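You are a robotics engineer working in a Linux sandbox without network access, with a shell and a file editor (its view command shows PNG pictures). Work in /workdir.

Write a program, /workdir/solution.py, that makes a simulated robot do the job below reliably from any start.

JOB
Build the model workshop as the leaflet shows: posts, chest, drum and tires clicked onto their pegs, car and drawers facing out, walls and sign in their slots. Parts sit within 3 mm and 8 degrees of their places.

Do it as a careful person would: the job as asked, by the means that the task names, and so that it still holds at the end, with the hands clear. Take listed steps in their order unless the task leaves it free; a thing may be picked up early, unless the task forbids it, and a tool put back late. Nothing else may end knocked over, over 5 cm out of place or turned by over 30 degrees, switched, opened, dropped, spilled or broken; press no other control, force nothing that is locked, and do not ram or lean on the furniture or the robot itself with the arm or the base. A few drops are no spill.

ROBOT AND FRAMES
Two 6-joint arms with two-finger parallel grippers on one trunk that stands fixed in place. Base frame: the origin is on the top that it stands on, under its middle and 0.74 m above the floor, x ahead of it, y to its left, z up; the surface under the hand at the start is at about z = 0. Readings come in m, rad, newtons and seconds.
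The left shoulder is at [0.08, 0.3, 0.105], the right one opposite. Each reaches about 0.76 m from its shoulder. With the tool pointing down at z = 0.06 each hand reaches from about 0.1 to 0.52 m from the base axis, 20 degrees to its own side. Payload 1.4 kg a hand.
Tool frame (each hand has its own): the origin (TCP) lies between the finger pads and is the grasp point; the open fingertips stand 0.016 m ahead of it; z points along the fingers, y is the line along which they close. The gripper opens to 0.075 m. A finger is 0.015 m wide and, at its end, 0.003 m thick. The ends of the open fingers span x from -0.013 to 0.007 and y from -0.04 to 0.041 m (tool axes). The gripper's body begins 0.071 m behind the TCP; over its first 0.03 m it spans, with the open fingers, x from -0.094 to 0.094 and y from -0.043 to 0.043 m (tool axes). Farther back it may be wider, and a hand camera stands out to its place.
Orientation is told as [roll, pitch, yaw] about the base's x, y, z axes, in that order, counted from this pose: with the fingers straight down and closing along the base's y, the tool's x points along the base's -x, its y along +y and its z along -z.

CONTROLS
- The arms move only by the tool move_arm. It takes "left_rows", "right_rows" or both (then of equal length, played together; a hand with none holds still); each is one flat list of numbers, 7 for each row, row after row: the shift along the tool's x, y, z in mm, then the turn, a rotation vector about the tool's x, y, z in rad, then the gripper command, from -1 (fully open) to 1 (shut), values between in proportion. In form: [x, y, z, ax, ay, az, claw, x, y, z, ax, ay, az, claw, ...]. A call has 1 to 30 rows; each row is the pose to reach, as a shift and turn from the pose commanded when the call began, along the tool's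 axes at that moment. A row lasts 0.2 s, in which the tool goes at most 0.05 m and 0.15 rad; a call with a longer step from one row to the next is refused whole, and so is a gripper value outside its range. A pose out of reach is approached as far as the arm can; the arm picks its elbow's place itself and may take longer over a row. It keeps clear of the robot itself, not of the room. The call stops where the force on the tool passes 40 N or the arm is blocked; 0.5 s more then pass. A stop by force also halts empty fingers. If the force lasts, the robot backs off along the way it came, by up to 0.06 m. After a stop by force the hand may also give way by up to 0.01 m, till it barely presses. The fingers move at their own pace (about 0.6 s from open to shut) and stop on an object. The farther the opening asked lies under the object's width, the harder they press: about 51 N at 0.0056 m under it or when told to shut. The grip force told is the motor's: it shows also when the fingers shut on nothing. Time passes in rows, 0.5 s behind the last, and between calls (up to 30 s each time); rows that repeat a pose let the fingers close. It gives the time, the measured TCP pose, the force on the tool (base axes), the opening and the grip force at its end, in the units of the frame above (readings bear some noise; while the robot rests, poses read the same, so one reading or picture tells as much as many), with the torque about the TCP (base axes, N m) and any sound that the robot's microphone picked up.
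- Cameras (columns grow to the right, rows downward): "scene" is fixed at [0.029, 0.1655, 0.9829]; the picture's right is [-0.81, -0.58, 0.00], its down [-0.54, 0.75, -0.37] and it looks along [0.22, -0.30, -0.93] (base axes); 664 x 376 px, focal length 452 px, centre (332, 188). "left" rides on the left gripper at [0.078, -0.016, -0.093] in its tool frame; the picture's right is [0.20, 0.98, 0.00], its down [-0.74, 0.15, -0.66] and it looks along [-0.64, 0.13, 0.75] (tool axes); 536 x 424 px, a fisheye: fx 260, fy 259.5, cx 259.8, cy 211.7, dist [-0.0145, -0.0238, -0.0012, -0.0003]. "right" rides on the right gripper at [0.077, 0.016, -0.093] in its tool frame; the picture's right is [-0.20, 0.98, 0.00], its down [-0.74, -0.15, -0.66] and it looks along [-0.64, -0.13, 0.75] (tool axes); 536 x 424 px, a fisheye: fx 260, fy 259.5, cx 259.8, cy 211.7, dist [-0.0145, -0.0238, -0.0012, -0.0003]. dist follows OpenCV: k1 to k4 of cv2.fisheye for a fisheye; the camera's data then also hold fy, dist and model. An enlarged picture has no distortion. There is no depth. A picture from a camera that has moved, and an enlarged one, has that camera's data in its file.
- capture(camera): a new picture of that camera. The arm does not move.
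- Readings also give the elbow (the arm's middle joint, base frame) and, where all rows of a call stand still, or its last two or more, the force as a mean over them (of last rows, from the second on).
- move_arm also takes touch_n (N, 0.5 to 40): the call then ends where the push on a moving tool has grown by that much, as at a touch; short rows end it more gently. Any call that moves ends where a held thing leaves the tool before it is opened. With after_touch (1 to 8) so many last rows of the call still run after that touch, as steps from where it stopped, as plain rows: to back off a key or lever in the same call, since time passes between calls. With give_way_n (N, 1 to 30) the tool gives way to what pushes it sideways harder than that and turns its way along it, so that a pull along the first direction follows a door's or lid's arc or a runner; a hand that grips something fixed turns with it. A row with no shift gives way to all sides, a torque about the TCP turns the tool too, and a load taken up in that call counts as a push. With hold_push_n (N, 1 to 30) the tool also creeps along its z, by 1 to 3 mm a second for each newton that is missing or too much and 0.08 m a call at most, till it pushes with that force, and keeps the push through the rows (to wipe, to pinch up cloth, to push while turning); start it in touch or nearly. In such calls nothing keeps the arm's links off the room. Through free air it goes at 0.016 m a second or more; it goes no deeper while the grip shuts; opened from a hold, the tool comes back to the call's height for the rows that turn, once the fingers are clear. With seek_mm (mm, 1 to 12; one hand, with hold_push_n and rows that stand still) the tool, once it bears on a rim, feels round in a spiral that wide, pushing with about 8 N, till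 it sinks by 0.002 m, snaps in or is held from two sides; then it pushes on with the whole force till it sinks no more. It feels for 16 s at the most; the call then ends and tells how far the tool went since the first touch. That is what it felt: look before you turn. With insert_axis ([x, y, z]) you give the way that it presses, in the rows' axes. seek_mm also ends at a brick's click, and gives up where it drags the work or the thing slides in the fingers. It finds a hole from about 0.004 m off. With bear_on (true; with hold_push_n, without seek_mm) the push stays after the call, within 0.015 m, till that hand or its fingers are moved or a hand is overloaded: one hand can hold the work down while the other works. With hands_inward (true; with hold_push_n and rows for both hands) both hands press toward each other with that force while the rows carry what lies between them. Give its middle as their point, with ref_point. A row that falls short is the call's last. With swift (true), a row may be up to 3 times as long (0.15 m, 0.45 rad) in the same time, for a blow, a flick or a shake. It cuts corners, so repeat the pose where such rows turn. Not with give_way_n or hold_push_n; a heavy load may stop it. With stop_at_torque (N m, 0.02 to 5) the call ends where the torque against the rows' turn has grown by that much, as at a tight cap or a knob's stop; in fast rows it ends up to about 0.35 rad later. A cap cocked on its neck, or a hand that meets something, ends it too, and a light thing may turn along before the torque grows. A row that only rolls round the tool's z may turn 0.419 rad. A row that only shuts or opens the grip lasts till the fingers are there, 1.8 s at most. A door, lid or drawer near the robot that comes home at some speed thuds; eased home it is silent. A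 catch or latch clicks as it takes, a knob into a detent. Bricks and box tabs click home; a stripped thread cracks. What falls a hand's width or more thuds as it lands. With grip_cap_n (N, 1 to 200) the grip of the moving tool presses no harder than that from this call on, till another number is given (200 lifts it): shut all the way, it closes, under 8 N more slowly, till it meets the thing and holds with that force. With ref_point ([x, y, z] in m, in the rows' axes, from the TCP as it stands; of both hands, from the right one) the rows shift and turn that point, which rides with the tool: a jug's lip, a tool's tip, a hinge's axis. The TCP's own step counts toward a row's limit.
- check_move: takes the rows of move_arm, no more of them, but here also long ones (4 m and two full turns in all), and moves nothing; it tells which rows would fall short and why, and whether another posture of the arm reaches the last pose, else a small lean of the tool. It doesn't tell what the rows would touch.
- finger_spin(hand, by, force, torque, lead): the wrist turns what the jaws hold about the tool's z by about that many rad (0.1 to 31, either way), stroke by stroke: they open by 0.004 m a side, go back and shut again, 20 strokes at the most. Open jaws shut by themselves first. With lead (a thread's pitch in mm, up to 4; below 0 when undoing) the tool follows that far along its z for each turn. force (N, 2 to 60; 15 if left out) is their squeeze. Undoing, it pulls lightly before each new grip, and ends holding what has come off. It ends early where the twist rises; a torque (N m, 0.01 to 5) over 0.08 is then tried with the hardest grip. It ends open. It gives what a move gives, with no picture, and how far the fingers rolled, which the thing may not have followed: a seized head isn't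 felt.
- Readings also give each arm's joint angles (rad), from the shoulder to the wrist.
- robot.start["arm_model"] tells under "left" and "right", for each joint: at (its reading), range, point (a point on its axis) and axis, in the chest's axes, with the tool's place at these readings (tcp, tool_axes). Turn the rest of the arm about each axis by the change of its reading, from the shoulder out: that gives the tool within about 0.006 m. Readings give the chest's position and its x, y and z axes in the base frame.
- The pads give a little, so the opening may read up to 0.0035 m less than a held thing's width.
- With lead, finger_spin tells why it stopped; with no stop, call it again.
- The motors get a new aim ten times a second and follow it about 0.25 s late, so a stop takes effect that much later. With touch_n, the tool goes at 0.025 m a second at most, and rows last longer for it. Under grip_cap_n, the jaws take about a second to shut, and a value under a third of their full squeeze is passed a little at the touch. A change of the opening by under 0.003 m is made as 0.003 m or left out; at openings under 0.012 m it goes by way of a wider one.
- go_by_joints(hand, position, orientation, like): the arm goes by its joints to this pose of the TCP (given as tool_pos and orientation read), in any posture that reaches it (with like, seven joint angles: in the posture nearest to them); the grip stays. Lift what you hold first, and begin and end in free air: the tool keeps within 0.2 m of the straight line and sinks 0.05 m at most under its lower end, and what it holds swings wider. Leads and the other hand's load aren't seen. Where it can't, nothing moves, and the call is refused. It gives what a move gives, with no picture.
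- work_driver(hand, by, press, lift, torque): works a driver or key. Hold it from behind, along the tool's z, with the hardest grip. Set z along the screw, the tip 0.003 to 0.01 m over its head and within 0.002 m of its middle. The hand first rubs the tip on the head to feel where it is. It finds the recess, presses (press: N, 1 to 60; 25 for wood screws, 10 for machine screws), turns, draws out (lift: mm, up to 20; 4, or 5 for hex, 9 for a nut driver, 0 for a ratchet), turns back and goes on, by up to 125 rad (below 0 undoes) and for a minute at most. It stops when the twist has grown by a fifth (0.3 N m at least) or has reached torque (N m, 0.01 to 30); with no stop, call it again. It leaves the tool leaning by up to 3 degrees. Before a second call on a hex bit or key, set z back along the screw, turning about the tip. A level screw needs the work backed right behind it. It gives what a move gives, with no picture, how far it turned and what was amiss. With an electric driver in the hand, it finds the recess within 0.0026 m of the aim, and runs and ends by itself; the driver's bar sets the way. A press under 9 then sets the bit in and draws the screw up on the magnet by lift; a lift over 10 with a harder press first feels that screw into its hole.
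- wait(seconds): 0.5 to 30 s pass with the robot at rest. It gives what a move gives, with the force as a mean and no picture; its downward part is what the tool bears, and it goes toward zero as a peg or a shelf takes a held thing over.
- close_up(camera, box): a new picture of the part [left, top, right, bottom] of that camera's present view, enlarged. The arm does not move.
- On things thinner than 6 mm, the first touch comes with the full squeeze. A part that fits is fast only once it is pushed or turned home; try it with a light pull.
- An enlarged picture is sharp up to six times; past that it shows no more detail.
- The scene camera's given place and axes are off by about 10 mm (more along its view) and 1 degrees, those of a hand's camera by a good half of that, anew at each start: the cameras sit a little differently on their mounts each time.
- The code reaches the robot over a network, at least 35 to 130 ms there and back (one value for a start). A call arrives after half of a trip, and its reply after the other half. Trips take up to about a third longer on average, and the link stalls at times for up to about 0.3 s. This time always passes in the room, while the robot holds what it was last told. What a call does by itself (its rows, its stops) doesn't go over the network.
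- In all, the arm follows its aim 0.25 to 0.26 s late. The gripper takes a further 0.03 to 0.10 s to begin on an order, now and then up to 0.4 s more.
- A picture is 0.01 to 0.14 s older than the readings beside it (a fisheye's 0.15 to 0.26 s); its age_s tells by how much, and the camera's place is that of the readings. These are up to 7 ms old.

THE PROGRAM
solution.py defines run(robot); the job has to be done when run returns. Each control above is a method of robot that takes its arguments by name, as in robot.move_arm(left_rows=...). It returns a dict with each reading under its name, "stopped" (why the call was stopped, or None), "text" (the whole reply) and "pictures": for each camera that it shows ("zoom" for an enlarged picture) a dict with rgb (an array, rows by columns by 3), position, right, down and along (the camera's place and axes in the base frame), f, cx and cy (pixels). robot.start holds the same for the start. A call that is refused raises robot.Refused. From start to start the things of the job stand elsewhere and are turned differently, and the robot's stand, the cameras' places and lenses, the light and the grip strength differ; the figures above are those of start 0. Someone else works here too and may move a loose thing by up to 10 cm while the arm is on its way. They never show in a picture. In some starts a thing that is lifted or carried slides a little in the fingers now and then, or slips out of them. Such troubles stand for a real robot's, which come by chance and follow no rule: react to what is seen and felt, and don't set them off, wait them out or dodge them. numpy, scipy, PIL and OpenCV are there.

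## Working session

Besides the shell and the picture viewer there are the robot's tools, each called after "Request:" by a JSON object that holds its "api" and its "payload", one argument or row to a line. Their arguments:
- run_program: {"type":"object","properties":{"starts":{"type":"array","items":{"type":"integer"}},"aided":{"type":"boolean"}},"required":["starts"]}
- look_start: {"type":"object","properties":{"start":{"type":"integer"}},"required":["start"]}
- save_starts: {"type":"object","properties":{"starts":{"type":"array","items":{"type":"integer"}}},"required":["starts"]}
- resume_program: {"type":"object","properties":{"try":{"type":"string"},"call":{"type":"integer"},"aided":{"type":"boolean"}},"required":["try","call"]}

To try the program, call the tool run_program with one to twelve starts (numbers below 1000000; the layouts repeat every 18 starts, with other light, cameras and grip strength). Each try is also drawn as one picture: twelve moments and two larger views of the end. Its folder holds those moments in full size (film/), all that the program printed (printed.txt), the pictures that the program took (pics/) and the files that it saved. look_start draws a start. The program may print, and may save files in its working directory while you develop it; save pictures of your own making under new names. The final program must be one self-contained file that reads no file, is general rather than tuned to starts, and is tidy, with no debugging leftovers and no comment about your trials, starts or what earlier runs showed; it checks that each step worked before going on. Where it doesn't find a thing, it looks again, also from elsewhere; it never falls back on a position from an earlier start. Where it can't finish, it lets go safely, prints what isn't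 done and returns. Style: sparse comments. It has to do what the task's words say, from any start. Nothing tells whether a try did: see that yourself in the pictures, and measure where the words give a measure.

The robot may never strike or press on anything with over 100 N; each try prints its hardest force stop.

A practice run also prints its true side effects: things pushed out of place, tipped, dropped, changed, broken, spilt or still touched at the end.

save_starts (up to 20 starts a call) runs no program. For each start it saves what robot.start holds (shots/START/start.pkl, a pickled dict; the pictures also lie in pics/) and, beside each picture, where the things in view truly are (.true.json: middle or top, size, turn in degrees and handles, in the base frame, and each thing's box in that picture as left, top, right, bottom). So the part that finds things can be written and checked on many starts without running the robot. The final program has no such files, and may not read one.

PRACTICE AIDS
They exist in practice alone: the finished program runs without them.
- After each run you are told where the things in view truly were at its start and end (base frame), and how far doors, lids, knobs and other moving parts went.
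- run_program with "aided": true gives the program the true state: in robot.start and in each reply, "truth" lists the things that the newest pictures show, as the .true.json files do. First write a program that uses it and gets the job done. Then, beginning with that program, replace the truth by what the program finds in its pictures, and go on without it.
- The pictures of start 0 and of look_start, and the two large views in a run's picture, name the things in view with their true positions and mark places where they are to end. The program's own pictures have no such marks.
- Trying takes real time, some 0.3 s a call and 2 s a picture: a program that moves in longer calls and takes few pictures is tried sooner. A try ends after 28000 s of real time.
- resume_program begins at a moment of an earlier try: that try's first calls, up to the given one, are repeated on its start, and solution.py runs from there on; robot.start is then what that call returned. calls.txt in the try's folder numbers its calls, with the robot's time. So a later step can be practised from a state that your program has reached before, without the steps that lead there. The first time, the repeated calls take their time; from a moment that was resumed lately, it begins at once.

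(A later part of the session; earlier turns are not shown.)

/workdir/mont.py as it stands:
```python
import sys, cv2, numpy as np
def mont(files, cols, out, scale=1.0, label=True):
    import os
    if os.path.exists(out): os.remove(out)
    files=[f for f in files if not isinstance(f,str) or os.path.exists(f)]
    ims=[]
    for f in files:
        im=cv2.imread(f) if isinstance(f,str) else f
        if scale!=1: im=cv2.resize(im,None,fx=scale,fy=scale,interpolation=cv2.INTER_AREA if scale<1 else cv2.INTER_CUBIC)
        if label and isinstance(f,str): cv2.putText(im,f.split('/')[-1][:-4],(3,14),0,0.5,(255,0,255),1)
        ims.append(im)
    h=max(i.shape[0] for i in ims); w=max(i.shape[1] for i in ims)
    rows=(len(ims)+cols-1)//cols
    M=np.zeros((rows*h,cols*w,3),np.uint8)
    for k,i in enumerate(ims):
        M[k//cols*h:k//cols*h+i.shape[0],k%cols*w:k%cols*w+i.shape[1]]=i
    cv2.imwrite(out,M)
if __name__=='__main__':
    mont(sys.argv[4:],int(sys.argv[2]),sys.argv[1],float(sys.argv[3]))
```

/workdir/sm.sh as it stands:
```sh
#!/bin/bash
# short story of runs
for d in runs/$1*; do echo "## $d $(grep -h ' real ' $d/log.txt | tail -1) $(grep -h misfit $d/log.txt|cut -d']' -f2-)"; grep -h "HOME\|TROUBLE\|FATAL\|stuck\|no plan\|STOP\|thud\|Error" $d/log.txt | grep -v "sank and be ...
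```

```bash
cd /workdir && cat src/j_hands.py
```

```text
# ---------------------------------------------------------------- handling the parts

class Worker(Finder):
    def look_at(self, arm, thing):
        """Fits a part that stands free, from where the arm is."""
        view = self.zoom(arm, thing.middle, thing.kind.shape.radius + 6 * MM)
        if thing.kind in PLATES or thing.parent is self.slab:
            cov = spread((3, 3, 2), (1.5, 1.5, 1.5) if thing.kind in PLATES else 3)
            found = self.refit(thing.kind, thing.T, cov, view, thing)
        else:
            found = self.fit_resting(thing.kind, thing.T, view, thing)
        SHOW(view, found, "look " + thing.kind.name, dd(delta(thing.T, found.T)))
        return found

    def above(self, T, opening, level):
        """The tool's pose, raised till the fingertips clear the level."""
        low = apply(T, hand_balls("right", opening)[:2 * len(FINGER), :3])[:, 2].min()
        return lifted(T, max(level + 2 * MM - low, 0))

    def roomy(self, arm, T, thing, snug):
        """The widest opening for which there is room at this pose."""
        q, blocks = arm.inverse(T)[None], self.scenery(thing)
        wide = [w for w in np.minimum([snug + 0.02, snug + 0.008], OPEN) if arm.gaps(q, w, blocks=blocks)[0] > 5 * MM]
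        return max(wide, default=snug)

    def shut(self, arm, thing, index):
        kind, grasp = thing.kind, thing.kind.grasps[index]
        off = inv(arm.T) @ thing.T @ grasp
        arm.grip(0, 5, grip_cap_n=25 if kind is TIRES else 200)
        LOG("shut", round(arm.width / MM, 1), dd(delta(np.eye(4), off)))
        if not (-9.5 if kind is TIRES else -3) * MM < arm.width - kind.widths[index[0]] < 3 * MM:
            thing.shunned[index[0], np.arange(index[1] - 2, index[1] + 3) % len(LEANS)] += 1
            arm.grip(min(max(arm.width, kind.widths[index[0]]) + 2 * CLEAR, OPEN))
            thing.astray = thing.parent not in self.arms
            raise Trouble(f"the grip on the {kind.name} is amiss")
        arm.held, arm.index, thing.parent = thing, index, arm
        thing.local = pose(about(1, rotvec(off)[1]), off[:3, 3] * [1, 0, 1]) @ inv(grasp)

    def take(self, thing, move):
        arm, kind = move.arm, thing.kind
        grasp, snug = kind.grasps[move.index], kind.widths[move.index[0]] + 2 * CLEAR
        thing.put(move.start, thing.parent)
        rise = rise_of(kind, thing.T)
        hover = lifted(thing.T @ grasp, rise)
        self.park(self.other(arm))
        arm.opening = self.roomy(arm, hover, thing, snug)
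        arm.travel(arm.inverse(hover))
        found = self.look_at(arm, thing)
        if found.share < 0.4:
            thing.shunned[move.index[0], np.arange(move.index[1] - 2, move.index[1] + 3) % len(LEANS)] += 0.5
            self.lose(thing)
        thing.put(found.T, thing.parent)
        if apart(kind, move.start, found.T)[0] > 7 * MM:
            raise Trouble(f"the {kind.name} has shifted")
        T = self.above(thing.T @ grasp, snug, self.level(thing.middle))
        arm.opening = snug
        arm.slide(lifted(T, 0.8 * rise), rest=2)
        arm.slide(lifted(T, 2 * MM), 0.008)
        arm.settle(T)
        self.shut(arm, thing, move.index)
        arm.slide(lifted(arm.T, rise), 0.008)

    def gauge(self, arm):
        """Measures how the part sits in the fingers."""
        thing, kind = arm.held, arm.held.kind
        for mm, deg, least in ((1.5, 4, 0.5), (4, 12, 0.4)):
            view = arm.view(apply(thing.T, kind.shape.points + unit(kind.shape.points - kind.shape.centre) * 4 * mm * MM))
            starts = [arm.T @ turn(EY * k * deg * DEG) @ thing.local for k in ((0,) if mm < 2 else (0, -1, 1, -2, 2))]
            cov = about_point(spread((mm, 0.5, mm), (1, deg, 1)), thing.T, arm.T[:3, 3], arm.T[:3, :3])
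            found = likeliest([self.refit(kind, T, cov, view, thing, 1.5 + mm, thing.T) for T in starts], thing.T, cov)
            SHOW(view, found, "gauge " + kind.name, dd(delta(np.eye(4), inv(arm.T) @ found.T @ inv(thing.local))))
            if found.share > least:
                thing.put(found.T, arm)
                i = arm.index[0]
                likeness = (kind.grasps[i, :, :3, :3] * thing.local[:3, :3].T).sum((1, 2))
                arm.index = i, (likeness - kind.costs[i]).argmax()
                return

    def witness(self, arm, target):
        """Measures the held part against the slab with the other hand's camera."""
        thing, other = arm.held, self.other(arm)
        view = other.view(np.vstack([apply(thing.T, thing.kind.shape.points), target + ring(0.07, 0)]))
        slab = self.fit_slab(view)
        if slab.share < 0.6 or slab.count < 90:
            return False
        view.T = self.slab.T @ inv(slab.T) @ view.T
        mm, deg = ((2.5, 0.6, 2.5), (0.7, 2, 0.7)) if thing.kind in PLATES else ((0.8, 0.4, 0.8), 1.5)
        cov = about_point(spread(mm, deg), thing.T, arm.T[:3, 3], arm.T[:3, :3])
        found = self.refit(thing.kind, thing.T, cov, view, thing, 3)
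        SHOW(view, found, "witness " + thing.kind.name, dd(delta(np.eye(4), inv(thing.T) @ found.T)))
        if found.share > 0.45:
            thing.put(found.T, arm)
        return found.share > 0.45

    def post_witness(self, arm, target):
        """Brings the other camera to where it sees the held part from the side."""
        thing, other = arm.held, self.other(arm)
        own = unit((arm.T @ arm.mount)[:3, 3] - target)
        telling = thing.T[:3, 1] if thing.kind in PLATES else unit(np.cross(own, EZ))

        def cost(E, Q):
            d = unit(E[:, :3, 3] - target)
            fresh = 3 * (other.effort(Q) < 0.25) + 0.05 * other.effort(Q)
            return 3 * np.abs(d[:, 2] - 0.68) - 1.5 * np.abs(d @ telling) + 4 * norm(E[:, :3, 3] - target) + fresh
        other.opening = OPEN
        for q in other.vantages(target, (0.15, 0.32), cost, 3, 0.028, thing):
            path = other.way(q)
            if path:
                other.follow(path)
                return True
        return False

    def let_go(self, arm, rise, parent=None):
        thing, T = arm.held, arm.T
        thing.put(thing.T, parent)
        arm.held = None
        arm.grip(self.roomy(arm, T, thing, thing.kind.widths[arm.index[0]] + 2 * CLEAR))
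        LOG("opened", dd(delta(T, arm.T)), arm.force)
        arm.slide(lifted(T, rise), 0.008)

    def set_down(self, thing, move):
        arm, kind = move.arm, thing.kind
        slant = inv(kind.grasps[move.index]) @ kind.grasps[move.release]
        rise = rise_of(kind, move.goal)
        self.park(self.other(arm))
        arm.travel(arm.inverse(lifted(move.goal @ inv(thing.local) @ slant, rise)))
        self.gauge(arm)
        T, level = move.goal @ inv(thing.local) @ slant, self.level(move.goal[:3, 3], kind)
        T = lifted(T, level - apply(T @ thing.local, kind.shape.points)[:, 2].min())
        T = self.above(T, arm.width + 2 * CLEAR, level)
        self.approach(arm, lifted(T, 3 * MM))
        arm.settle(T)
        self.let_go(arm, rise)
        thing.put(move.goal)
        found = self.look_at(arm, thing)
        if found.share < 0.5:
            self.lose(thing, "did not stay as it was put")
        thing.put(found.T)

    def approach(self, arm, T):
        """Takes the held part straight to the pose, unless it has slid so far that the hand no longer fits there."""
        q = arm.inverse(T)
        if arm.room(q) < 0 or arm.gaps(q[None], arm.width)[0] < -MM:
            raise Trouble(f"the {arm.held.kind.name} sits badly in the fingers")
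        arm.slide(T, 0.006)

    def hand_over(self, thing, move):
        giver, taker, kind = move.arm, self.other(move.arm), thing.kind
        grasp = kind.grasps[move.release]
        self.park(taker)
        giver.travel(giver.inverse(move.goal @ inv(thing.local)))
        self.gauge(giver)
        taker.opening = 0.03
        taker.travel(taker.inverse(thing.T @ grasp @ BACK_OFF))
        for back, mm in ((0.025, 5), (0.005, 2)):
            view = taker.view(apply(thing.T, kind.shape.points))
            cov = about_point(spread(mm, mm / 4), thing.T, (thing.T @ grasp)[:3, 3])
            found = self.refit(kind, thing.T, cov, view, thing, mm)
            SHOW(view, found, "meet", dd(delta(thing.T @ grasp, found.T @ grasp)))
            if found.share > 0.45:
                thing.put(found.T, giver)
            taker.slide(thing.T @ grasp @ shift(0, 0, -back), 0.008)
        taker.settle(thing.T @ grasp)
        self.shut(taker, thing, move.release)
        LOG("both", giver.force, taker.force)
        giver.held = None
        giver.grip(0.025)
        giver.slide(giver.T @ BACK_OFF)

    def aim(self, thing, seat, height, aside=0.0):
        return self.slab.T @ shift(0, -aside, height) @ seat @ inv(thing.local)

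    def miss(self, thing, seat):
        """How far the part's feet are beside the seat and above it, and how much it is askew."""
        off = inv(self.slab.T @ seat) @ thing.T
        feet = apply(off, thing.kind.feet) - thing.kind.feet
        LOG("   miss", (feet / MM).round(2).ravel(), (rotvec(off) / DEG).round(2), getattr(thing.parent, "force", ""))
        return norm(feet[:, :2]).max(), feet[:, 2].max(), norm(rotvec(off)[:3 if thing.kind.order else 2])

    def measure(self, arm, seat, witnessed):
        target = apply(self.slab.T, seat[:3, 3])
        self.gauge(arm)
        self.check_slab(arm, None if arm.held.kind in PLATES else target)
        return witnessed and self.witness(arm, target)

    def line_up(self, arm, seat, wary):
        """Brings the held part just over its seat; if wary, the other camera watches too."""
        thing, kind, witnessed = arm.held, arm.held.kind, False
        for k in range(6):
            if wary and not witnessed and k in (1, 2):
                witnessed = self.watching or self.post_witness(arm, apply(self.slab.T, seat[:3, 3]) + 0.02 * EZ)
            witnessed = self.measure(arm, seat, witnessed)
            self.watching = witnessed if k else self.watching
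            if self.miss(thing, seat)[0] < (0.4 + 0.1 * k) * MM * (2 if kind in (CAR, SIGN) else 1) and k > 1:
                break
            T = self.aim(thing, seat, kind.sink + (1.5 if k else 4) * MM, 4 * MM * (kind is SIDE_WALL and not k))
            self.approach(arm, T)
            arm.settle(T, apply(thing.local, kind.feet), (0.45 if k else 1.2) * MM, 8)

    def sink(self, arm, seat, feel):
        """Lowers the part into its seat and tells whether it went home."""
        thing, kind = arm.held, arm.held.kind
        self.clicked = False
        if kind is not CAR:
            arm.press(5, 12)
            LOG("light")
            if feel and not self.clicked and self.miss(thing, seat)[1] > kind.sink - 5 * MM:
                arm.press(8, seek_mm=6)
                LOG("sought")
            if not self.clicked and self.miss(thing, seat)[1] > kind.sink - 4 * MM:
                return False
        for _ in range(3):
            if self.clicked:
                break
            arm.slide(self.aim(thing, seat, 0.3 * MM), 0.003)
            arm.settle(self.aim(thing, seat, 0.3 * MM), tries=2)
            self.measure(arm, seat, self.watching)
            LOG("eased")
            beside, height, askew = self.miss(thing, seat)
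            if height > kind.sink - 3 * MM or beside > 4 * MM:
                return False
            if height < 1.5 * MM and beside < 1.5 * MM and askew < (4 if kind in PEGGED else 1.5) * DEG:
                break
        else:
            return False
        if kind not in PEGGED:
            return True
        for force in (14, 22, 30, 30):
            arm.press(force)
            LOG("pushed", force, self.clicked, arm.force)
            if self.clicked:
                break
        arm.press(2)
        return self.clicked

    def insert(self, thing, move):
        arm, kind = move.arm, thing.kind
        seat, self.watching = inv(self.slab.T) @ move.goal, False
        self.park(self.other(arm))
        arm.travel(arm.inverse(self.aim(thing, seat, kind.rise, 8 * MM * (kind is SIDE_WALL))))
        for attempt in range(6):
            self.line_up(arm, seat, kind in PLATES or attempt > 1)
            if self.sink(arm, seat, attempt % 2 and kind is not SIGN):
                LOG("HOME", kind.name, attempt)
                self.park(self.other(arm))
                return self.let_go(arm, kind.rise + 5 * MM, self.slab)
            LOG("MISSED", kind.name, attempt)
            arm.slide(lifted(arm.T, kind.sink + 5 * MM - self.miss(thing, seat)[1]), 0.006)
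        raise Trouble(f"the {kind.name} does not go into its place")

    def inspect(self, thing, seat, arm):
        """Tells whether a part that was let go sits in its seat; in doubt, it is looked at from other sides."""
        kind, seen, best = thing.kind, [], Fit(None)
        for k in range(3):
            if k:
                arm = self.visit(thing.middle, (0.18, 0.28), lambda d: 4 * np.abs(d[:, 2] - 0.75) - cdist(d, seen).min(1), arm, thing)
            if arm is None:
                break
            self.check_slab(arm)
            seen.append(unit((arm.T @ arm.mount)[:3, 3] - thing.middle))
            found = self.look_at(arm, thing)
            distance, angle = apart(kind, found.T, self.slab.T @ seat)
            LOG("inspected", kind.name, round(distance / MM, 1), round(angle / DEG, 1))
            if found.share > 0.45 and distance < 2 * MM and angle < 4 * DEG:
                return True
            if found.evidence > best.evidence:
                best, local = found, inv(self.slab.T) @ found.T
        if best.share < 0.45:
            self.lose(thing, "is not in its place")
        thing.local = local
        return False
```

```bash
cd /workdir && cat src/k_job.py src/z_debug.py; cat snap.py ins.py tr.py
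```

```text
# ---------------------------------------------------------------- the job

NEEDS = {DECK: POST, CAR: DECK, SIGN: SIDE_WALL}


class Job(Worker):
    def take_stock(self):
        for arm in self.arms:
            arm.follow([arm.q, arm.q - [0, 0.25, 0, 0, 0, 0]])
        for arm in self.arms:
            self.calibrate(arm, 7)
        LOG("misfit", round(self.calibration.misfit), self.calibration.moves)
        self.slab = Thing(SLAB, self.calibration.slab, False)
        views = self.survey(SURVEY)
        if not any(self.find_rack(self.survey(SURVEY[:3], slant) if slant else views[:3]) for slant in (0, 0.2, 0.3)):
            raise Trouble("the walls were not found")
        racked = [Thing(kind, self.rack @ slot) for kind, slot in zip((LONG_WALL, SIDE_WALL, SIDE_WALL, SIGN), RACK_SLOTS)]
        self.things = [self.slab] + racked + [Thing(kind) for kind in (DECK, CAR, CHEST, DRUM, POST, POST, TIRES)]
        for thing in self.things[1:]:
            for wall in racked[:3]:
                wall.astray = wall is thing
            self.find(thing, views)
        for arm in self.arms:
            self.sight_fingers(arm)

    def withdraw(self, arm):
        """Leaves tight quarters, straight up or back along the fingers."""
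        if arm.gaps(arm.q[None], load=arm.load(), blocks=self.scenery(arm.held))[0] > 8 * MM:
            return
        steps = np.arange(1, 8) * 5 * MM
        ways = [[lifted(arm.T, h) for h in steps], [arm.T @ shift(0, 0, -h) for h in steps]][:1 if arm.held else 2]
        ways = [Q[arm.room(Q) > 0] for Q in arm.inverse(np.array(ways))]
        ways = [Q for Q in ways if len(Q)]
        if ways:
            arm.slide(arm.forward(max(ways, key=lambda Q: arm.gaps(Q, blocks=self.scenery(arm.held)).sum())[-1]), 0.008)

    def regain(self):
        """Frees the hands and looks for what has gone astray."""
        for arm in sorted(self.arms, key=lambda a: a.held is not None):
            self.withdraw(arm)
        if self.slab.astray:
            self.find_slab()
        for thing in [t for t in self.things if t.astray]:
            self.find(thing)

    def plan(self, thing, seat, *without):
        return Planner(self, thing, self.slab.T @ seat, self.scenery(thing, *without)).next_move()

    def coming(self, seat):
        """Where the parts of the steps before this seat's will stand."""
        before = itertools.takewhile(lambda step: step[1] is not seat, STEPS)
        return [b for kind, place in before for b in Thing(kind, self.slab.T @ place).blocks()]

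    def plan_aside(self, thing, seat, keep_free=()):
        now = self.scenery(thing)
        return Planner(self, thing, self.slab.T @ seat, now + self.coming(seat) + list(keep_free)).next_move(now)

    def bring(self, thing, seat, keep_free=None):
        """Brings the part to its seat or, given room to keep free, out of the way."""
        upset = False
        for _ in range(14):
            try:
                if upset:
                    self.regain()
                if thing not in self.things:
                    break
                move = self.plan(thing, seat) if keep_free is None else self.plan_aside(thing, seat, keep_free)
                if move is None:
                    LOG("==== no plan", thing.kind.name)
                    break
                LOG("====", thing.kind.name, move.arm.hand, move.end, round(move.cost, 1), move.index, move.release, "tilt", round(np.arccos(-(move.goal @ thing.kind.grasps[move.release])[2, 2]) / DEG))
                if move.arm.held is None:
                    self.take(thing, move)
                {"seat": self.insert, "spot": self.set_down, "hand": self.hand_over}[move.end](thing, move)
                if keep_free is not None:
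                    return True
                if move.end == "seat" and (thing.kind in PEGGED or self.inspect(thing, seat, move.arm)):
                    thing.put(self.slab.T @ seat, self.slab)
                    thing.seat = seat
                    return True
                upset = False
            except (Trouble, self.robot.Refused) as trouble:
                LOG("TROUBLE", trouble)
                print(trouble)
                upset = True
        self.empty_hands()
        return False

    def empty_hands(self):
        """Puts down what is still held: at a free spot, or else right below."""
        for arm in self.arms:
            try:
                if arm.held:
                    self.withdraw(arm)
                    move = self.plan_aside(arm.held, self.open_seat(arm.held.kind))
                    if move:
                        self.set_down(arm.held, move)
            except Trouble as trouble:
                print(trouble)
            if arm.held:
                low = apply(arm.held.T, arm.held.kind.shape.points)[:, 2].min()
                arm.slide(lifted(arm.T, self.level(arm.held.middle) - low), 0.005, touch_n=8)
                arm.held.astray = True
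                self.let_go(arm, 0.03)
            self.withdraw(arm)

    def loose(self, kind=None):
        return [t for t in self.things[1:] if t.seat is None and kind in (None, t.kind)]

    def open_steps(self):
        return [(kind, seat) for kind, seat in STEPS if not any(t.seat is seat for t in self.things)]

    def open_seat(self, kind):
        return next(seat for other, seat in self.open_steps() if other is kind)

    def clear_around(self, thing, seat):
        """Moves aside a loose part that keeps the hand from this one."""
        for other in sorted(self.loose(), key=lambda t: norm(t.middle - thing.middle))[1:4]:
            if other.kind not in WALLS and self.plan(thing, seat, other):
                if self.bring(other, self.open_seat(other.kind), [Block(60, 60, (0, 6), shift(*thing.middle[:2], 0))]):
                    return True
        return False

    def keep_sign_in_reach(self):
        for sign in self.loose(SIGN):
            seat = self.open_seat(SIGN)
            later = self.scenery(*self.loose()) + self.coming(seat)
            if not Planner(self, sign, self.slab.T @ seat, later).next_move():
                self.bring(sign, seat, [])

    def do_step(self, kind, seat):
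        for _ in range(3):
            if any(t.astray for t in self.things):
                self.regain()
            moves = [(self.plan(thing, seat), thing) for thing in self.loose(kind)]
            if any(move for move, _ in moves):
                if self.bring(min(moves, key=lambda m: m[0].cost if m[0] else np.inf)[1], seat):
                    return
            elif not any(self.clear_around(thing, seat) for thing in self.loose(kind)):
                LOG("==== stuck", kind.name)
                return

    def build(self):
        for kind, seat in self.open_steps():
            if kind is LONG_WALL:
                self.keep_sign_in_reach()
            if all(other is not NEEDS.get(kind) for other, _ in self.open_steps()):
                self.do_step(kind, seat)

    def leave(self):
        if self.rack is not None:
            self.empty_hands()
        for arm in self.arms:
            self.park(arm)


def run(robot):
    job = Job(robot)
    for phases in ((job.take_stock, job.build), (job.leave,)):
        try:
            for phase in phases:
                phase()
        except (Trouble, robot.Refused) as trouble:
            LOG("FATAL", trouble)
            print(trouble)
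    left = [kind.name for kind, _ in job.open_steps()]
    print("not done: " + ", ".join(left) if left else "the workshop is built")


# ---- debugging layer (development only)
import pickle as _pk, time as _tm, traceback as _tb
np.set_printoptions(precision=3, suppress=True, linewidth=200, legacy='1.25')
def dd(d): return np.r_[d[:3]*1000,d[3:]/DEG].round(2)
def _strip(r):
    r=dict(r);r['pictures']={k:{a:b for a,b in p.items() if a!='rgb'} for k,p in (r.get('pictures') or {}).items()};return r
class Rec:
    def __init__(s,robot):
        s._r=robot;s.start=robot.start;s.Refused=robot.Refused;s.n=0;s.clock=0;s.truth=robot.start.get('truth')
        s._f=not isinstance(robot.__class__.__dict__.get('replay'),int);s._all=[];s._lines=[];s._put('start',{},robot.start)
    def _put(s,name,k,r):
        s._all.append((name,k,_strip(r)))
        if len(s._all)%300==0: s.save()
    def save(s):
        if s._f:
            with open('rec.pkl','wb') as f: _pk.dump(s._all,f)
            with open('log.txt','w') as f: f.write('\n'.join(s._lines)+'\n')
    def __getattr__(s,name):
        def f(**k):
            r=getattr(s._r,name)(**k);s.n+=1;s.clock=r.get('clock',s.clock);s._put(name,k,r);s.last=r
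            if r.get('truth'): s.truth=r['truth']
            if r.get('stopped'): LOG('STOP',r['stopped'][:90])
            if r.get('heard'): LOG('SOUND',r['heard'])
            return r
        return f
REC=[None]
def LOG(*a):
    r=REC[0];t=' '.join([f'[{r.n} {r.clock:.0f}s]']+[str(x) for x in a]);r._lines.append(t)
    if not r._f: print(t)
def overlay(v,f=(),txt=None,sc=1):
    im=(np.clip(v.rgb,0,1)[:,:,::-1]*255).astype(np.uint8).copy()
    if sc!=1: im=cv2.resize(im,None,fx=sc,fy=sc,interpolation=cv2.INTER_CUBIC)
    for ff in (f if isinstance(f,(list,tuple)) else [f]):
      for c in ff.contours:
        if c.view is v and hasattr(c,'backed'):
            for u,b in zip(v.project(apply(ff.T,c.local)),c.backed):
                cv2.circle(im,(int(u[0]*sc),int(u[1]*sc)),1,(0,255,0) if b>0.5 else (255,0,255),-1)
    if txt: cv2.putText(im,txt,(3,40),0,0.6,(255,255,0),2)
    return im
def SHOW(v,f,name,*a):
    r=REC[0];LOG(name,f'share {f.share:.2f} n {f.count:.0f}',*a)
    if r._f: cv2.imwrite(f'o{r.n:04d}_{name}.jpg',overlay(v,f,f'{r.n} {name} {f.share:.2f}'),[1,85])
CASES=[]
_refit=Finder.refit
def _spy(s,kind,T,cov,view,thing=None,mm=4,mean=None):
    f=_refit(s,kind,T,cov,view,thing,mm,mean)
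    CASES.append(dict(n=REC[0].n,kind=kind.name,T=T,cov=cov,mm=mm,mean=mean,found=f.T,share=f.share,cam=view.T,mount=view.arm.mount,width=view.width,
        others=[(t.kind.name,t.T) for t in s.things if t is not thing and t is not s.slab and not t.astray]))
    return f
Finder.refit=_spy
_save=Rec.save
def _save2(s):
    _save(s)
    if s._f: _pk.dump(CASES,open('cases.pkl','wb'))
Rec.save=_save2
_run=run
def run(robot):
    REC[0]=robot=Rec(robot);t0=_tm.time()
    try: _run(robot)
    except Exception: LOG(_tb.format_exc());print(_tb.format_exc()[-600:])
    finally:
        LOG('real',round(_tm.time()-t0));robot.capture(camera='scene');robot.save()
SNAPS={}
_view=Arm.view
def _spyview(s,*a,**k):
    v=_view(s,*a,**k);c=s.cell
    SNAPS[REC[0].n]=dict(T=v.T,q=v.q,hand=s.hand,rack=c.rack,arms=[dict(offsets=a.offsets,drift=a.drift,mount=a.mount,reading=a.reading,width=a.width,opening=a.opening,index=a.index) for a in c.arms],
        things=[(t.kind.name,t.local,None if t.parent is None else 'slab' if t.parent is c.slab else t.parent.hand,t.astray,t.seat) for t in c.things],slab=c.slab and c.slab.T)
    return v
Arm.view=_spyview
_save3=Rec.save
def _save4(s):
    _save3(s)
    if s._f: _pk.dump(SNAPS,open('snaps.pkl','wb'))
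Rec.save=_save4
from rep import *
import dev
dev.LOG=dev.SHOW=lambda *a:None
KINDS={k.name:k for k in (SLAB,POST,DRUM,TIRES,CHEST,DECK,CAR,LONG_WALL,SIDE_WALL,SIGN)}
def rdir(r): return f'/workdir/runs/{int(r.split("_")[0]):03d}_start{r.split("_")[1]}'
@functools.cache
def snaps(r): return pickle.load(open(rdir(r)+'/snaps.pkl','rb'))
@functools.cache
def recs(r): return records(rdir(r))
def at(r,n):
    "job and view at picture n"
    d=rdir(r);s=snaps(r)[n]
    job=Job(type('R',(),dict(start=withpics(d,0,recs(r)[0][2]),Refused=ZeroDivisionError)))
    for a,x in zip(job.arms,s['arms']): a.__dict__.update(x)
    job.rack=s['rack']
    if job.rack is not None: job.fixed=furniture(job.rack)
    if s['slab'] is not None: job.slab=Thing(SLAB,s['slab'],False)
    for name,local,parent,astray,seat in s['things']:
        t=job.slab if name=='slab' else Thing(KINDS[name],local,astray);t.seat=None if seat is None else next(x for k,x in STEPS if np.allclose(x,seat,atol=2e-3))
        if parent: t.parent=job.slab if parent=='slab' else job.arms[HANDS.index(parent)]
        if parent in HANDS: t.parent.held=t
        job.things.append(t)
    p=list(withpics(d,n,recs(r)[n][2])['pictures'].values())[0];v=View(p,s['T']);v.arm=job.arms[HANDS.index(s['hand'])];v.q=s['q'];v.width=v.arm.width
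    return job,v
def truth(r,n,name): return [t for t in recs(r)[n][2].get('truth',[]) if name in t['name']]
def grid(ims,cols,sc=1,out='v/a.png'):
    ims=[cv2.resize(i,None,fx=sc,fy=sc,interpolation=cv2.INTER_AREA) for i in ims];h=max(i.shape[0] for i in ims);w=max(i.shape[1] for i in ims)
    G=np.zeros((h*-(-len(ims)//cols),w*cols,3),np.uint8)
    for k,i in enumerate(ims): G[k//cols*h:k//cols*h+i.shape[0],k%cols*w:k%cols*w+i.shape[1]]=i if i.ndim==3 else i[...,None]
    cv2.imwrite(out,G)
import sys,re,glob
# condensed insertion story: ins.py 016 kind
for d in sorted(glob.glob(f'runs/{sys.argv[1]}*')):
    cur=None;tag=None;last=None;o=[]
    for l in open(d+'/log.txt'):
        m=re.match(r'\[(\d+) \d+s\] (.*)',l)
        if not m: continue
        n,t=m.groups()
        if t.startswith('===='): cur=t[5:]
        if not cur or not re.match(sys.argv[2],cur): continue
        if 'miss [' in t:
            a=[[float(x) for x in g.split()] for g in re.findall(r'\[([^\]]*)\]',t)];f=a[0]
            last=f"x{f[0]:.1f} y{f[1]:.1f}/{f[4]:.1f} z{f[2]:.1f}/{f[5]:.1f} r{a[1][0]:.1f}" if f[:3]!=f[3:] else f"{f[0]:.1f},{f[1]:.1f},{f[2]:.1f} r{a[1][0]:.1f},{a[1][1]:.1f}"
            if tag: o.append(f'{tag} {last}'+(f' F{a[2][2]:.0f}' if tag=='E' else ''));tag=None
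        elif t.startswith('light'): o.append(f'{d[9:]}@{n} G {last}');tag='L'
        elif t.startswith('sought'): tag='S'
        elif t.startswith('eased'): tag='E'
        elif t.startswith('pushed'): o.append('P'+t.split()[1])
        elif t.startswith(('HOME','MISSED')): print(' | '.join(o),t.split()[0]);o=[];tag=None
import sys,pickle,glob,numpy as np
# tr.py 016 name : changes of the true pose in the slab frame once it is near the slab
for d in sorted(glob.glob(f'runs/{sys.argv[1]}*')):
    R=pickle.load(open(d+'/rec.pkl','rb'));S=None;seen=None;o=[]
    for n,(nm,k,r) in enumerate(R):
        T=r.get('truth') or []
        for t in T:
            if 'slab' in t['name']: S=t
        now=[]
        for t in T:
            if sys.argv[2] in t['name']:
                a=np.radians(S['yaw']);p=np.subtract(t['centre'],S['centre'])*1000;q=(round(p[0]*np.cos(a)+p[1]*np.sin(a)),round(p[1]*np.cos(a)-p[0]*np.sin(a)),round(t['centre'][2]*1000),t['tilt'])
                if abs(q[0])<125 and abs(q[1])<85 and q[2]<=int(sys.argv[3]): now.append(q)
        now.sort()
        if now and not set(now)<=set(seen or []): o.append(f'{n}:{now}'.replace(' ',''));seen=now
    print(d[9:],*o[-5:])
```

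```bash
cd /workdir && for d in runs/016*; do echo $d $(ls $d/pics 2>/dev/null | wc -l) $(ls $d/*.jpg | wc -l); done; ./sm.sh 016; python3 ins.py 016 'side|long|sign'; cat dev.py ov.py; df -h /workdir | tail -1
```

```text
runs/016_start0 522 260
runs/016_start1 702 358
runs/016_start2 542 255
runs/016_start6 780 382
runs/016_start7 816 420
runs/016_start9 758 358
## runs/016_start0 [788 1109s] real 2603  misfit 46 []
post:0 | @170 STOP (right hand): the held thing left the tool; the commanded pose is now the | @170 TROUBLE the post slipped out of the hand post:0 deck:0 car:2 chest:0 tires:0 drum:0 long wall:0 side wall:0 side wall:1 sign:1 
## runs/016_start1 [1002 1381s] real 3446  misfit 57 []
post:0 post:0 deck:0 car:0 | @296 TROUBLE the chest did not stay as it was put chest:0 tires:1 drum:0 long wall:1 | @903 TROUBLE the side wall does not go into its place side wall:0 side wall:0 sign:0 
## runs/016_start2 [791 1091s] real 2509  misfit 56 [2, 5, 6]
post:0 post:0 deck:0 car:4 chest:0 tires:0 drum:1 long wall:0 side wall:0 side wall:0 sign:0 
## runs/016_start6 [1148 1451s] real 3436  misfit 60 []
post:0 post:1 deck:0 | @280 STOP (right hand): the held thing left the tool; the commanded pose is now the | @280 TROUBLE the car slipped out of the hand | @333 ==== stuck car chest:0 tires:1 drum:0 | @925 TROUBLE the long wall does not go into its place long wall:1 side wall:0 side wall:0 sign:0 
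## runs/016_start7 [1131 1413s] real 3595  misfit 56 []
post:0 post:0 deck:0 car:2 chest:2 tires:2 drum:0 long wall:1 side wall:0 side wall:3 sign:0 
## runs/016_start9 [994 1324s] real 3028  misfit 47 []
post:0 post:0 deck:0 car:2 | @443 ==== stuck chest tires:0 drum:0 | @793 TROUBLE the long wall does not go into its place long wall:0 side wall:1 side wall:0 | @993 ==== stuck sign 
start0@578 G x0.4 y-0.5/-0.7 z10.9/11.4 r-0.0 | L x-0.7 y-0.4/-1.3 z-0.8/-1.0 r-0.1 | E x0.3 y-0.7/-0.8 z-0.9/-0.3 r0.0 F3 HOME
start0@617 G x0.1 y-0.2/-0.0 z11.4/11.2 r0.1 | L x0.5 y-0.7/-0.3 z-1.0/-0.7 r-0.1 | E x0.1 y-0.0/-0.1 z0.7/0.1 r0.2 F1 HOME
start0@691 G x-0.5 y0.1/0.1 z10.8/10.4 r0.2 | L x1.4 y0.4/0.5 z5.0/5.8 r0.0 MISSED
start0@717 G x-0.4 y-0.1/-0.1 z11.1/11.2 r0.2 | L x0.9 y1.0/1.2 z-1.5/-0.8 r0.2 | E x-0.2 y0.5/0.7 z-0.1/-0.7 r0.1 F5 HOME
start0@756 G x-0.3 y-0.1/-0.5 z14.7/14.0 r-0.5 | L x-7.6 y-0.3/-1.7 z8.7/1.9 r-0.5 MISSED
start0@773 G x0.3 y0.5/-0.3 z13.7/13.8 r-0.3 | L x0.5 y-0.9/-1.4 z-1.3/-1.2 r-0.7 | E x-0.6 y-1.2/-1.0 z-1.2/-0.5 r-0.4 F1 HOME
start1@567 G x-1.1 y-2.9/-1.6 z15.2/15.2 r-0.2 | L x0.7 y-0.7/-0.2 z-0.1/-0.2 r0.2 | E x0.6 y1.9/0.8 z-3.8/-4.6 r-0.2 F-1 | E x-0.9 y0.4/0.3 z5.6/3.5 r0.9 F-0 | E x-0.6 y-0.5/0.2 z1.0/1.6 r0.2 F0 MISSED
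start1@629 G x-0.5 y-0.4/0.1 z16.7/15.8 r0.2 | L x0.7 y-0.7/-0.5 z-0.5/-1.4 r0.4 | E x-1.4 y-0.5/0.1 z0.9/-0.1 r0.2 F-1 HOME
start1@700 G x3.8 y-1.2/-0.7 z8.3/8.7 r-0.5 | L x0.0 y0.7/0.6 z7.1/7.5 r0.3 MISSED
start1@736 G x-0.4 y-0.1/-0.1 z10.5/10.4 r-0.2 | L x-0.9 y0.1/0.1 z6.0/6.2 r-0.0 | S x-4.0 y-3.8/-2.9 z9.8/-0.3 r1.4 MISSED
start1@773 G x-0.2 y0.1/-0.2 z10.8/10.5 r0.1 | L x-1.3 y-0.6/-0.9 z5.8/5.3 r0.1 MISSED
start1@797 G x0.1 y-0.3/-0.3 z10.2/10.1 r0.1 | L x-1.7 y-1.6/-1.6 z6.5/6.2 r-0.0 | S x-0.2 y-0.7/-0.4 z0.7/1.8 r0.8 | E x-3.9 y-1.0/-1.1 z8.3/0.1 r-0.3 F10 MISSED
start1@855 G x4.5 y-1.2/-0.9 z9.3/10.2 r-0.2 | L x1.2 y0.8/0.9 z7.3/7.8 r0.2 MISSED
start1@896 G x3.1 y-0.6/0.1 z9.1/9.4 r-0.3 | L x-0.9 y-0.5/-0.4 z6.0/5.8 r0.1 | S x5.3 y1.3/1.3 z-2.5/5.4 r-1.2 | E x-7.4 y0.4/-0.1 z10.1/1.2 r-0.1 F14 MISSED
start1@923 G x-0.1 y-0.3/-0.2 z10.6/10.4 r-0.2 | L x0.3 y-0.1/0.5 z-2.1/-2.1 r-0.1 | E x-1.1 y-0.3/-0.6 z0.6/-1.5 r-0.0 F-2 HOME
start1@950 G x-0.2 y-0.2/-0.5 z10.3/10.4 r-0.1 | L x-0.2 y0.6/0.5 z-3.4/-3.3 r-0.1 | E x0.1 y0.2/0.3 z-0.7/-0.9 r0.1 F-1 HOME
start1@986 G x0.2 y-0.4/0.7 z13.0/12.9 r-0.6 | L x0.8 y-1.4/-0.3 z-1.1/0.1 r-0.7 | E x1.1 y-0.2/-0.5 z-0.4/0.0 r-0.4 F-1 HOME
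start2@664 G x0.1 y-0.8/-0.2 z11.9/12.1 r0.2 | L x-0.7 y-1.1/-0.2 z-0.1/-1.1 r0.3 | E x-0.8 y-0.6/-0.1 z0.4/-0.1 r-0.2 F1 HOME
start2@701 G x0.0 y-0.2/-0.5 z10.8/10.6 r0.1 | L x-0.5 y0.1/0.9 z-3.1/-2.8 r0.2 | E x-1.7 y-0.1/-0.4 z1.3/-2.0 r-0.1 F-1 | E x-0.9 y-0.2/-0.4 z0.2/-0.1 r0.0 F-3 HOME
start2@742 G x0.3 y-0.6/-0.3 z11.1/10.5 r-0.1 | L x-0.7 y-1.0/-0.8 z-0.7/-1.3 r-0.1 | E x-0.3 y-0.3/-0.1 z0.5/0.2 r-0.2 F-2 HOME
start2@779 G x-0.1 y-0.6/0.9 z12.0/13.1 r-0.0 | L x1.6 y-1.3/0.6 z-0.9/0.2 r-0.0 | E x-0.7 y-0.1/-0.5 z0.5/0.2 r-0.2 F1 HOME
start6@631 G x-1.8 y-4.2/-4.9 z12.9/9.3 r-3.5 | L x-0.6 y0.7/0.9 z5.8/6.0 r0.4 MISSED
start6@697 G x3.5 y-1.2/-1.6 z7.5/18.1 r-0.6 | L x0.3 y-0.4/0.2 z0.8/0.2 r0.2 | E x-1.1 y-1.4/-2.3 z0.9/-1.6 r-1.1 F2 | E x1.4 y-2.1/-2.0 z-0.6/5.0 r-0.3 F2 | E x1.2 y-2.2/-1.9 z-1.2/1.8 r-0.6 F10 MISSED
start6@753 G x0.0 y0.4/0.2 z11.9/11.2 r-0.1 | L x0.2 y-0.1/-0.8 z6.4/5.3 r-0.1 MISSED
start6@791 G x0.4 y0.3/0.3 z10.0/10.2 r-0.0 | L x0.1 y1.2/0.8 z4.0/3.9 r0.2 | E x-0.6 y-0.8/-0.6 z-2.7/0.0 r-1.4 F-1 | E x2.3 y-0.7/-0.1 z-2.4/4.0 r0.1 F1 | E x6.5 y5.8/2.1 z-0.8/-3.7 r1.4 F-0 MISSED
start6@847 G x-0.1 y-0.1/-0.7 z11.8/11.2 r-0.1 | L x-0.4 y-1.0/-2.0 z5.5/4.9 r-0.3 | E x1.3 y-1.8/-3.5 z4.4/4.5 r-1.0 F23 | E x-3.6 y-0.5/-4.2 z7.5/-6.5 r-0.6 F26 MISSED
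start6@917 G x-0.6 y-1.7/-0.6 z10.1/9.9 r-0.1 | L x-0.3 y-0.8/-1.8 z5.3/4.0 r-0.0 | S x-2.2 y1.5/2.2 z-0.5/-9.7 r-0.6 | E x4.7 y-0.5/-0.8 z-4.5/2.9 r-0.6 F-0 MISSED
start6@956 G x0.1 y0.6/-0.3 z14.6/14.9 r0.3 | L x-0.2 y1.1/-0.2 z8.8/8.8 r0.6 MISSED
start6@1005 G x1.1 y1.4/0.5 z8.0/7.3 r-0.1 | L x-0.3 y0.4/0.1 z5.6/5.7 r0.4 | S x-2.2 y-0.3/-0.2 z-0.3/-7.7 r1.6 | E x-3.8 y0.7/0.2 z-0.7/6.0 r1.3 F-1 | E x0.8 y0.3/0.0 z-3.4/-3.2 r-1.1 F-1 HOME
start6@1066 G x0.4 y0.1/0.2 z10.3/10.7 r0.1 | L x0.4 y1.0/1.4 z-1.5/-1.0 r0.3 | E x0.3 y-0.1/0.2 z0.4/-0.3 r0.1 F0 HOME
start6@1106 G x0.3 y0.4/0.4 z11.0/11.0 r0.1 | L x0.6 y1.2/1.2 z-1.5/-1.1 r0.3 | E x0.6 y0.8/0.5 z-0.5/-0.3 r0.2 F0 HOME
start6@1138 G x0.4 y-0.1/0.2 z12.5/12.8 r-0.3 | L x0.9 y-1.1/-0.8 z-0.9/-0.8 r-0.1 | E x0.0 y-0.7/-0.3 z-0.4/-0.3 r-0.1 F-2 HOME
start7@681 G x0.1 y0.3/-0.0 z11.4/11.3 r0.1 | L x-0.1 y0.1/-0.2 z7.5/7.2 r0.2 MISSED
start7@728 G x-0.4 y-0.3/0.0 z10.5/9.7 r-0.1 | L x0.6 y-0.5/-0.8 z-1.4/-2.2 r-0.3 | E x0.1 y-1.4/-1.2 z-1.0/0.5 r-0.2 F-2 HOME
start7@795 G x0.1 y-0.3/-0.1 z11.4/11.7 r0.1 | L x0.5 y-0.3/-0.1 z-1.4/-0.8 r0.1 | E x1.3 y-1.2/-0.6 z-0.7/0.3 r-0.4 F0 | E x0.7 y-0.9/-0.8 z-0.1/0.3 r-0.3 F0 HOME
start7@889 G x-0.5 y-0.7/0.2 z7.5/11.2 r-0.2 | L x-0.4 y-0.4/0.7 z3.5/7.0 r-0.3 MISSED
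start7@951 G x-1.1 y-0.9/-0.5 z9.4/12.2 r-0.1 | L x-1.4 y-0.1/-0.4 z-1.0/-1.1 r-0.3 | E x0.4 y0.6/0.3 z1.8/0.1 r-0.1 F0 | E x-3.1 y1.0/0.3 z-2.2/-2.1 r0.6 F-0 | E x-2.9 y0.5/0.3 z0.4/0.8 r0.0 F-1 MISSED
start7@1015 G x-1.9 y0.6/-0.1 z10.1/10.2 r0.0 | L x-1.8 y-0.1/-0.1 z-1.5/-2.2 r-0.3 | E x-3.6 y1.4/0.1 z0.7/-0.9 r0.2 F2 | E x-2.9 y0.7/0.3 z1.1/1.3 r-0.1 F0 | E x0.2 y0.0/0.6 z4.6/2.9 r0.2 F0 MISSED
start7@1069 G x0.4 y0.0/-0.3 z11.8/12.0 r-0.4 | L x0.2 y0.3/0.2 z0.1/0.3 r-0.3 | E x0.6 y-0.2/-0.1 z0.3/0.5 r0.1 F6 HOME
start7@1115 G x0.4 y0.5/-0.8 z14.1/13.2 r-0.1 | L x1.5 y-0.3/-1.8 z-0.0/-0.9 r-0.0 | E x-1.6 y-0.9/0.1 z0.4/0.5 r-0.9 F1 | E x-0.3 y-1.2/-0.2 z0.1/0.2 r0.1 F4 HOME
start9@600 G x-0.5 y0.8/-0.4 z11.7/11.5 r-0.1 | L x1.1 y-0.2/0.5 z7.8/7.9 r0.2 MISSED
start9@643 G x0.1 y0.7/0.5 z10.6/10.8 r0.2 | L x0.4 y0.6/0.1 z7.0/7.2 r-0.1 | S x0.8 y-3.2/-2.1 z-0.3/-4.3 r0.1 | E x1.6 y-1.3/-1.3 z-0.9/4.5 r-0.3 F-0 | E x0.8 y-1.3/-1.2 z-0.9/-0.5 r-0.3 F1 | E x0.8 y-1.4/-1.3 z1.0/1.0 r-0.2 F1 MISSED
start9@684 G x0.3 y0.6/0.4 z10.2/10.4 r0.2 | L x0.7 y1.2/1.0 z7.5/7.3 r0.2 MISSED
start9@705 G x0.0 y0.4/0.3 z10.8/10.7 r-0.1 | L x-0.3 y0.5/0.3 z7.4/7.1 r-0.1 | S x-1.7 y-1.2/-0.6 z0.3/-4.7 r-0.2 | E x1.6 y-1.8/-1.3 z-1.6/3.2 r0.0 F1 | E x1.5 y-1.2/-1.2 z-0.5/1.2 r-0.6 F-2 | E x1.0 y-1.3/-1.3 z0.8/1.6 r-0.2 F-2 MISSED
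start9@738 G x-0.4 y0.5/0.4 z10.5/10.8 r-0.1 | L x-1.8 y-0.0/-0.8 z6.8/5.0 r-0.2 MISSED
start9@773 G x-0.6 y-0.5/-0.4 z12.5/11.9 r0.1 | L x0.1 y-0.4/-0.2 z7.8/6.8 r0.2 | S x-2.6 y-1.6/-2.0 z2.0/-5.2 r-0.4 | E x1.7 y-1.8/-1.3 z-1.6/4.3 r-0.0 F4 | E x1.5 y-1.2/-1.3 z-0.8/0.3 r-0.5 F-3 | E x1.1 y-1.2/-1.2 z-0.9/-0.1 r-0.2 F-1 MISSED
start9@852 G x-0.1 y1.1/-0.1 z11.1/11.4 r0.0 | L x0.5 y-2.3/-1.7 z-0.6/-1.4 r-0.3 | E x-0.3 y-1.3/-1.2 z-0.7/0.5 r-0.2 F0 HOME
start9@906 G x-0.2 y0.1/-0.1 z10.5/10.6 r0.1 | L x0.5 y-0.6/-0.6 z-1.4/-1.1 r-0.1 | E x1.1 y1.1/1.0 z0.7/1.9 r1.2 F0 | E x1.2 y0.9/0.6 z1.8/3.3 r0.2 F2 | E x1.2 y0.4/0.5 z1.5/3.2 r0.1 F13 MISSED
start9@943 G x0.4 y0.1/-0.0 z11.2/11.1 r-0.1 | L x1.1 y0.9/0.9 z-1.1/-1.0 r-0.1 | E x0.2 y0.9/0.6 z0.2/-0.1 r0.2 F-1 HOME
start9@983 G x-0.1 y0.1/0.3 z9.2/8.2 r0.3 | L x0.2 y0.4/0.6 z-3.0/-4.0 r0.4 | E x0.3 y0.0/0.3 z0.8/0.4 r-0.1 F-2 HOME
import glob,pickle,time,sys
_src=''.join(open(f).read() for f in sorted(glob.glob('/workdir/src/[a-y]_*.py')))
open('/tmp/src.py','w').write(_src);exec(compile(_src,'/tmp/src.py','exec'))
np.set_printoptions(precision=3,suppress=True,linewidth=170,legacy='1.25')
from mont import mont
def load(d,img=True):
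    L={p['name']:p for p in pickle.load(open(d+'/log.pkl','rb'))}
    if img:
        for n,p in L.items(): p['rgb']=cv2.imread(f'{d}/{n}.png')[:,:,::-1].copy()
    return L
def campose(p):
    U,_,V=np.linalg.svd(np.array([p['right'],p['down'],p['along']]).T);return pose(U@V,p['position'])
def overlay(v,f,txt=None,sc=1):
    im=(np.clip(v.rgb,0,1)[:,:,::-1]*255).astype(np.uint8).copy()
    if sc!=1: im=cv2.resize(im,None,fx=sc,fy=sc,interpolation=cv2.INTER_CUBIC)
    for ff in (f if isinstance(f,list) else [f]):
      for c in ff.contours:
        if c.view is v:
            for u,b in zip(v.project(apply(ff.T,c.local)),c.backed):
                cv2.circle(im,(int(u[0]*sc),int(u[1]*sc)),1,(0,255,0) if b>0.5 else (255,0,255),-1)
    if txt: cv2.putText(im,txt,(3,20),0,0.7,(255,255,0),2)
    return im
def dd(d): return np.r_[d[:3]*1000,d[3:]/DEG].round(2)
FINGERBOX=Shape([Solid([(x,s*y,z) for x,y,z in [(8,37,17),(-14,37,17),(8,42,17),(-14,42,17),(8,37,-75),(8,62,-75),(-95,37,-75),(-95,62,-75)]]) for s in(-1,1)]+[box((-95,10),65,(-160,-68))])
def toolpose(st,h):
    r=st[h+'_orientation'];return pose(rot(EZ*r[2])@rot(EY*r[1])@rot(EX*r[0])@np.diag([-1.,1,-1]),st[h+'_tool_pos'])
import sys,glob
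from mont import mont
fs=[]
for a in sys.argv[2:]:
    d,_,pat=a.partition(':');r=glob.glob(f'runs/{d.split("_")[0].zfill(3)}_start{d.split("_")[1]}')[0]
    al=sorted(glob.glob(r+'/o*.jpg'))
    if pat and pat[0].isdigit():
        for p in pat.split(','):
            lo,_,hi=p.partition('-');fs+=[f for f in al if int(lo)<=int(f.split('/')[-1][1:5])<=int(hi or lo)]
    else: fs+=[f for f in al if pat in f]
cols=int(sys.argv[1]);mont(fs,cols,'v/a.png',min(1,1900/cols/536),False);print(len(fs))
/dev/vda        252G  2.9G   79G   4% /
```

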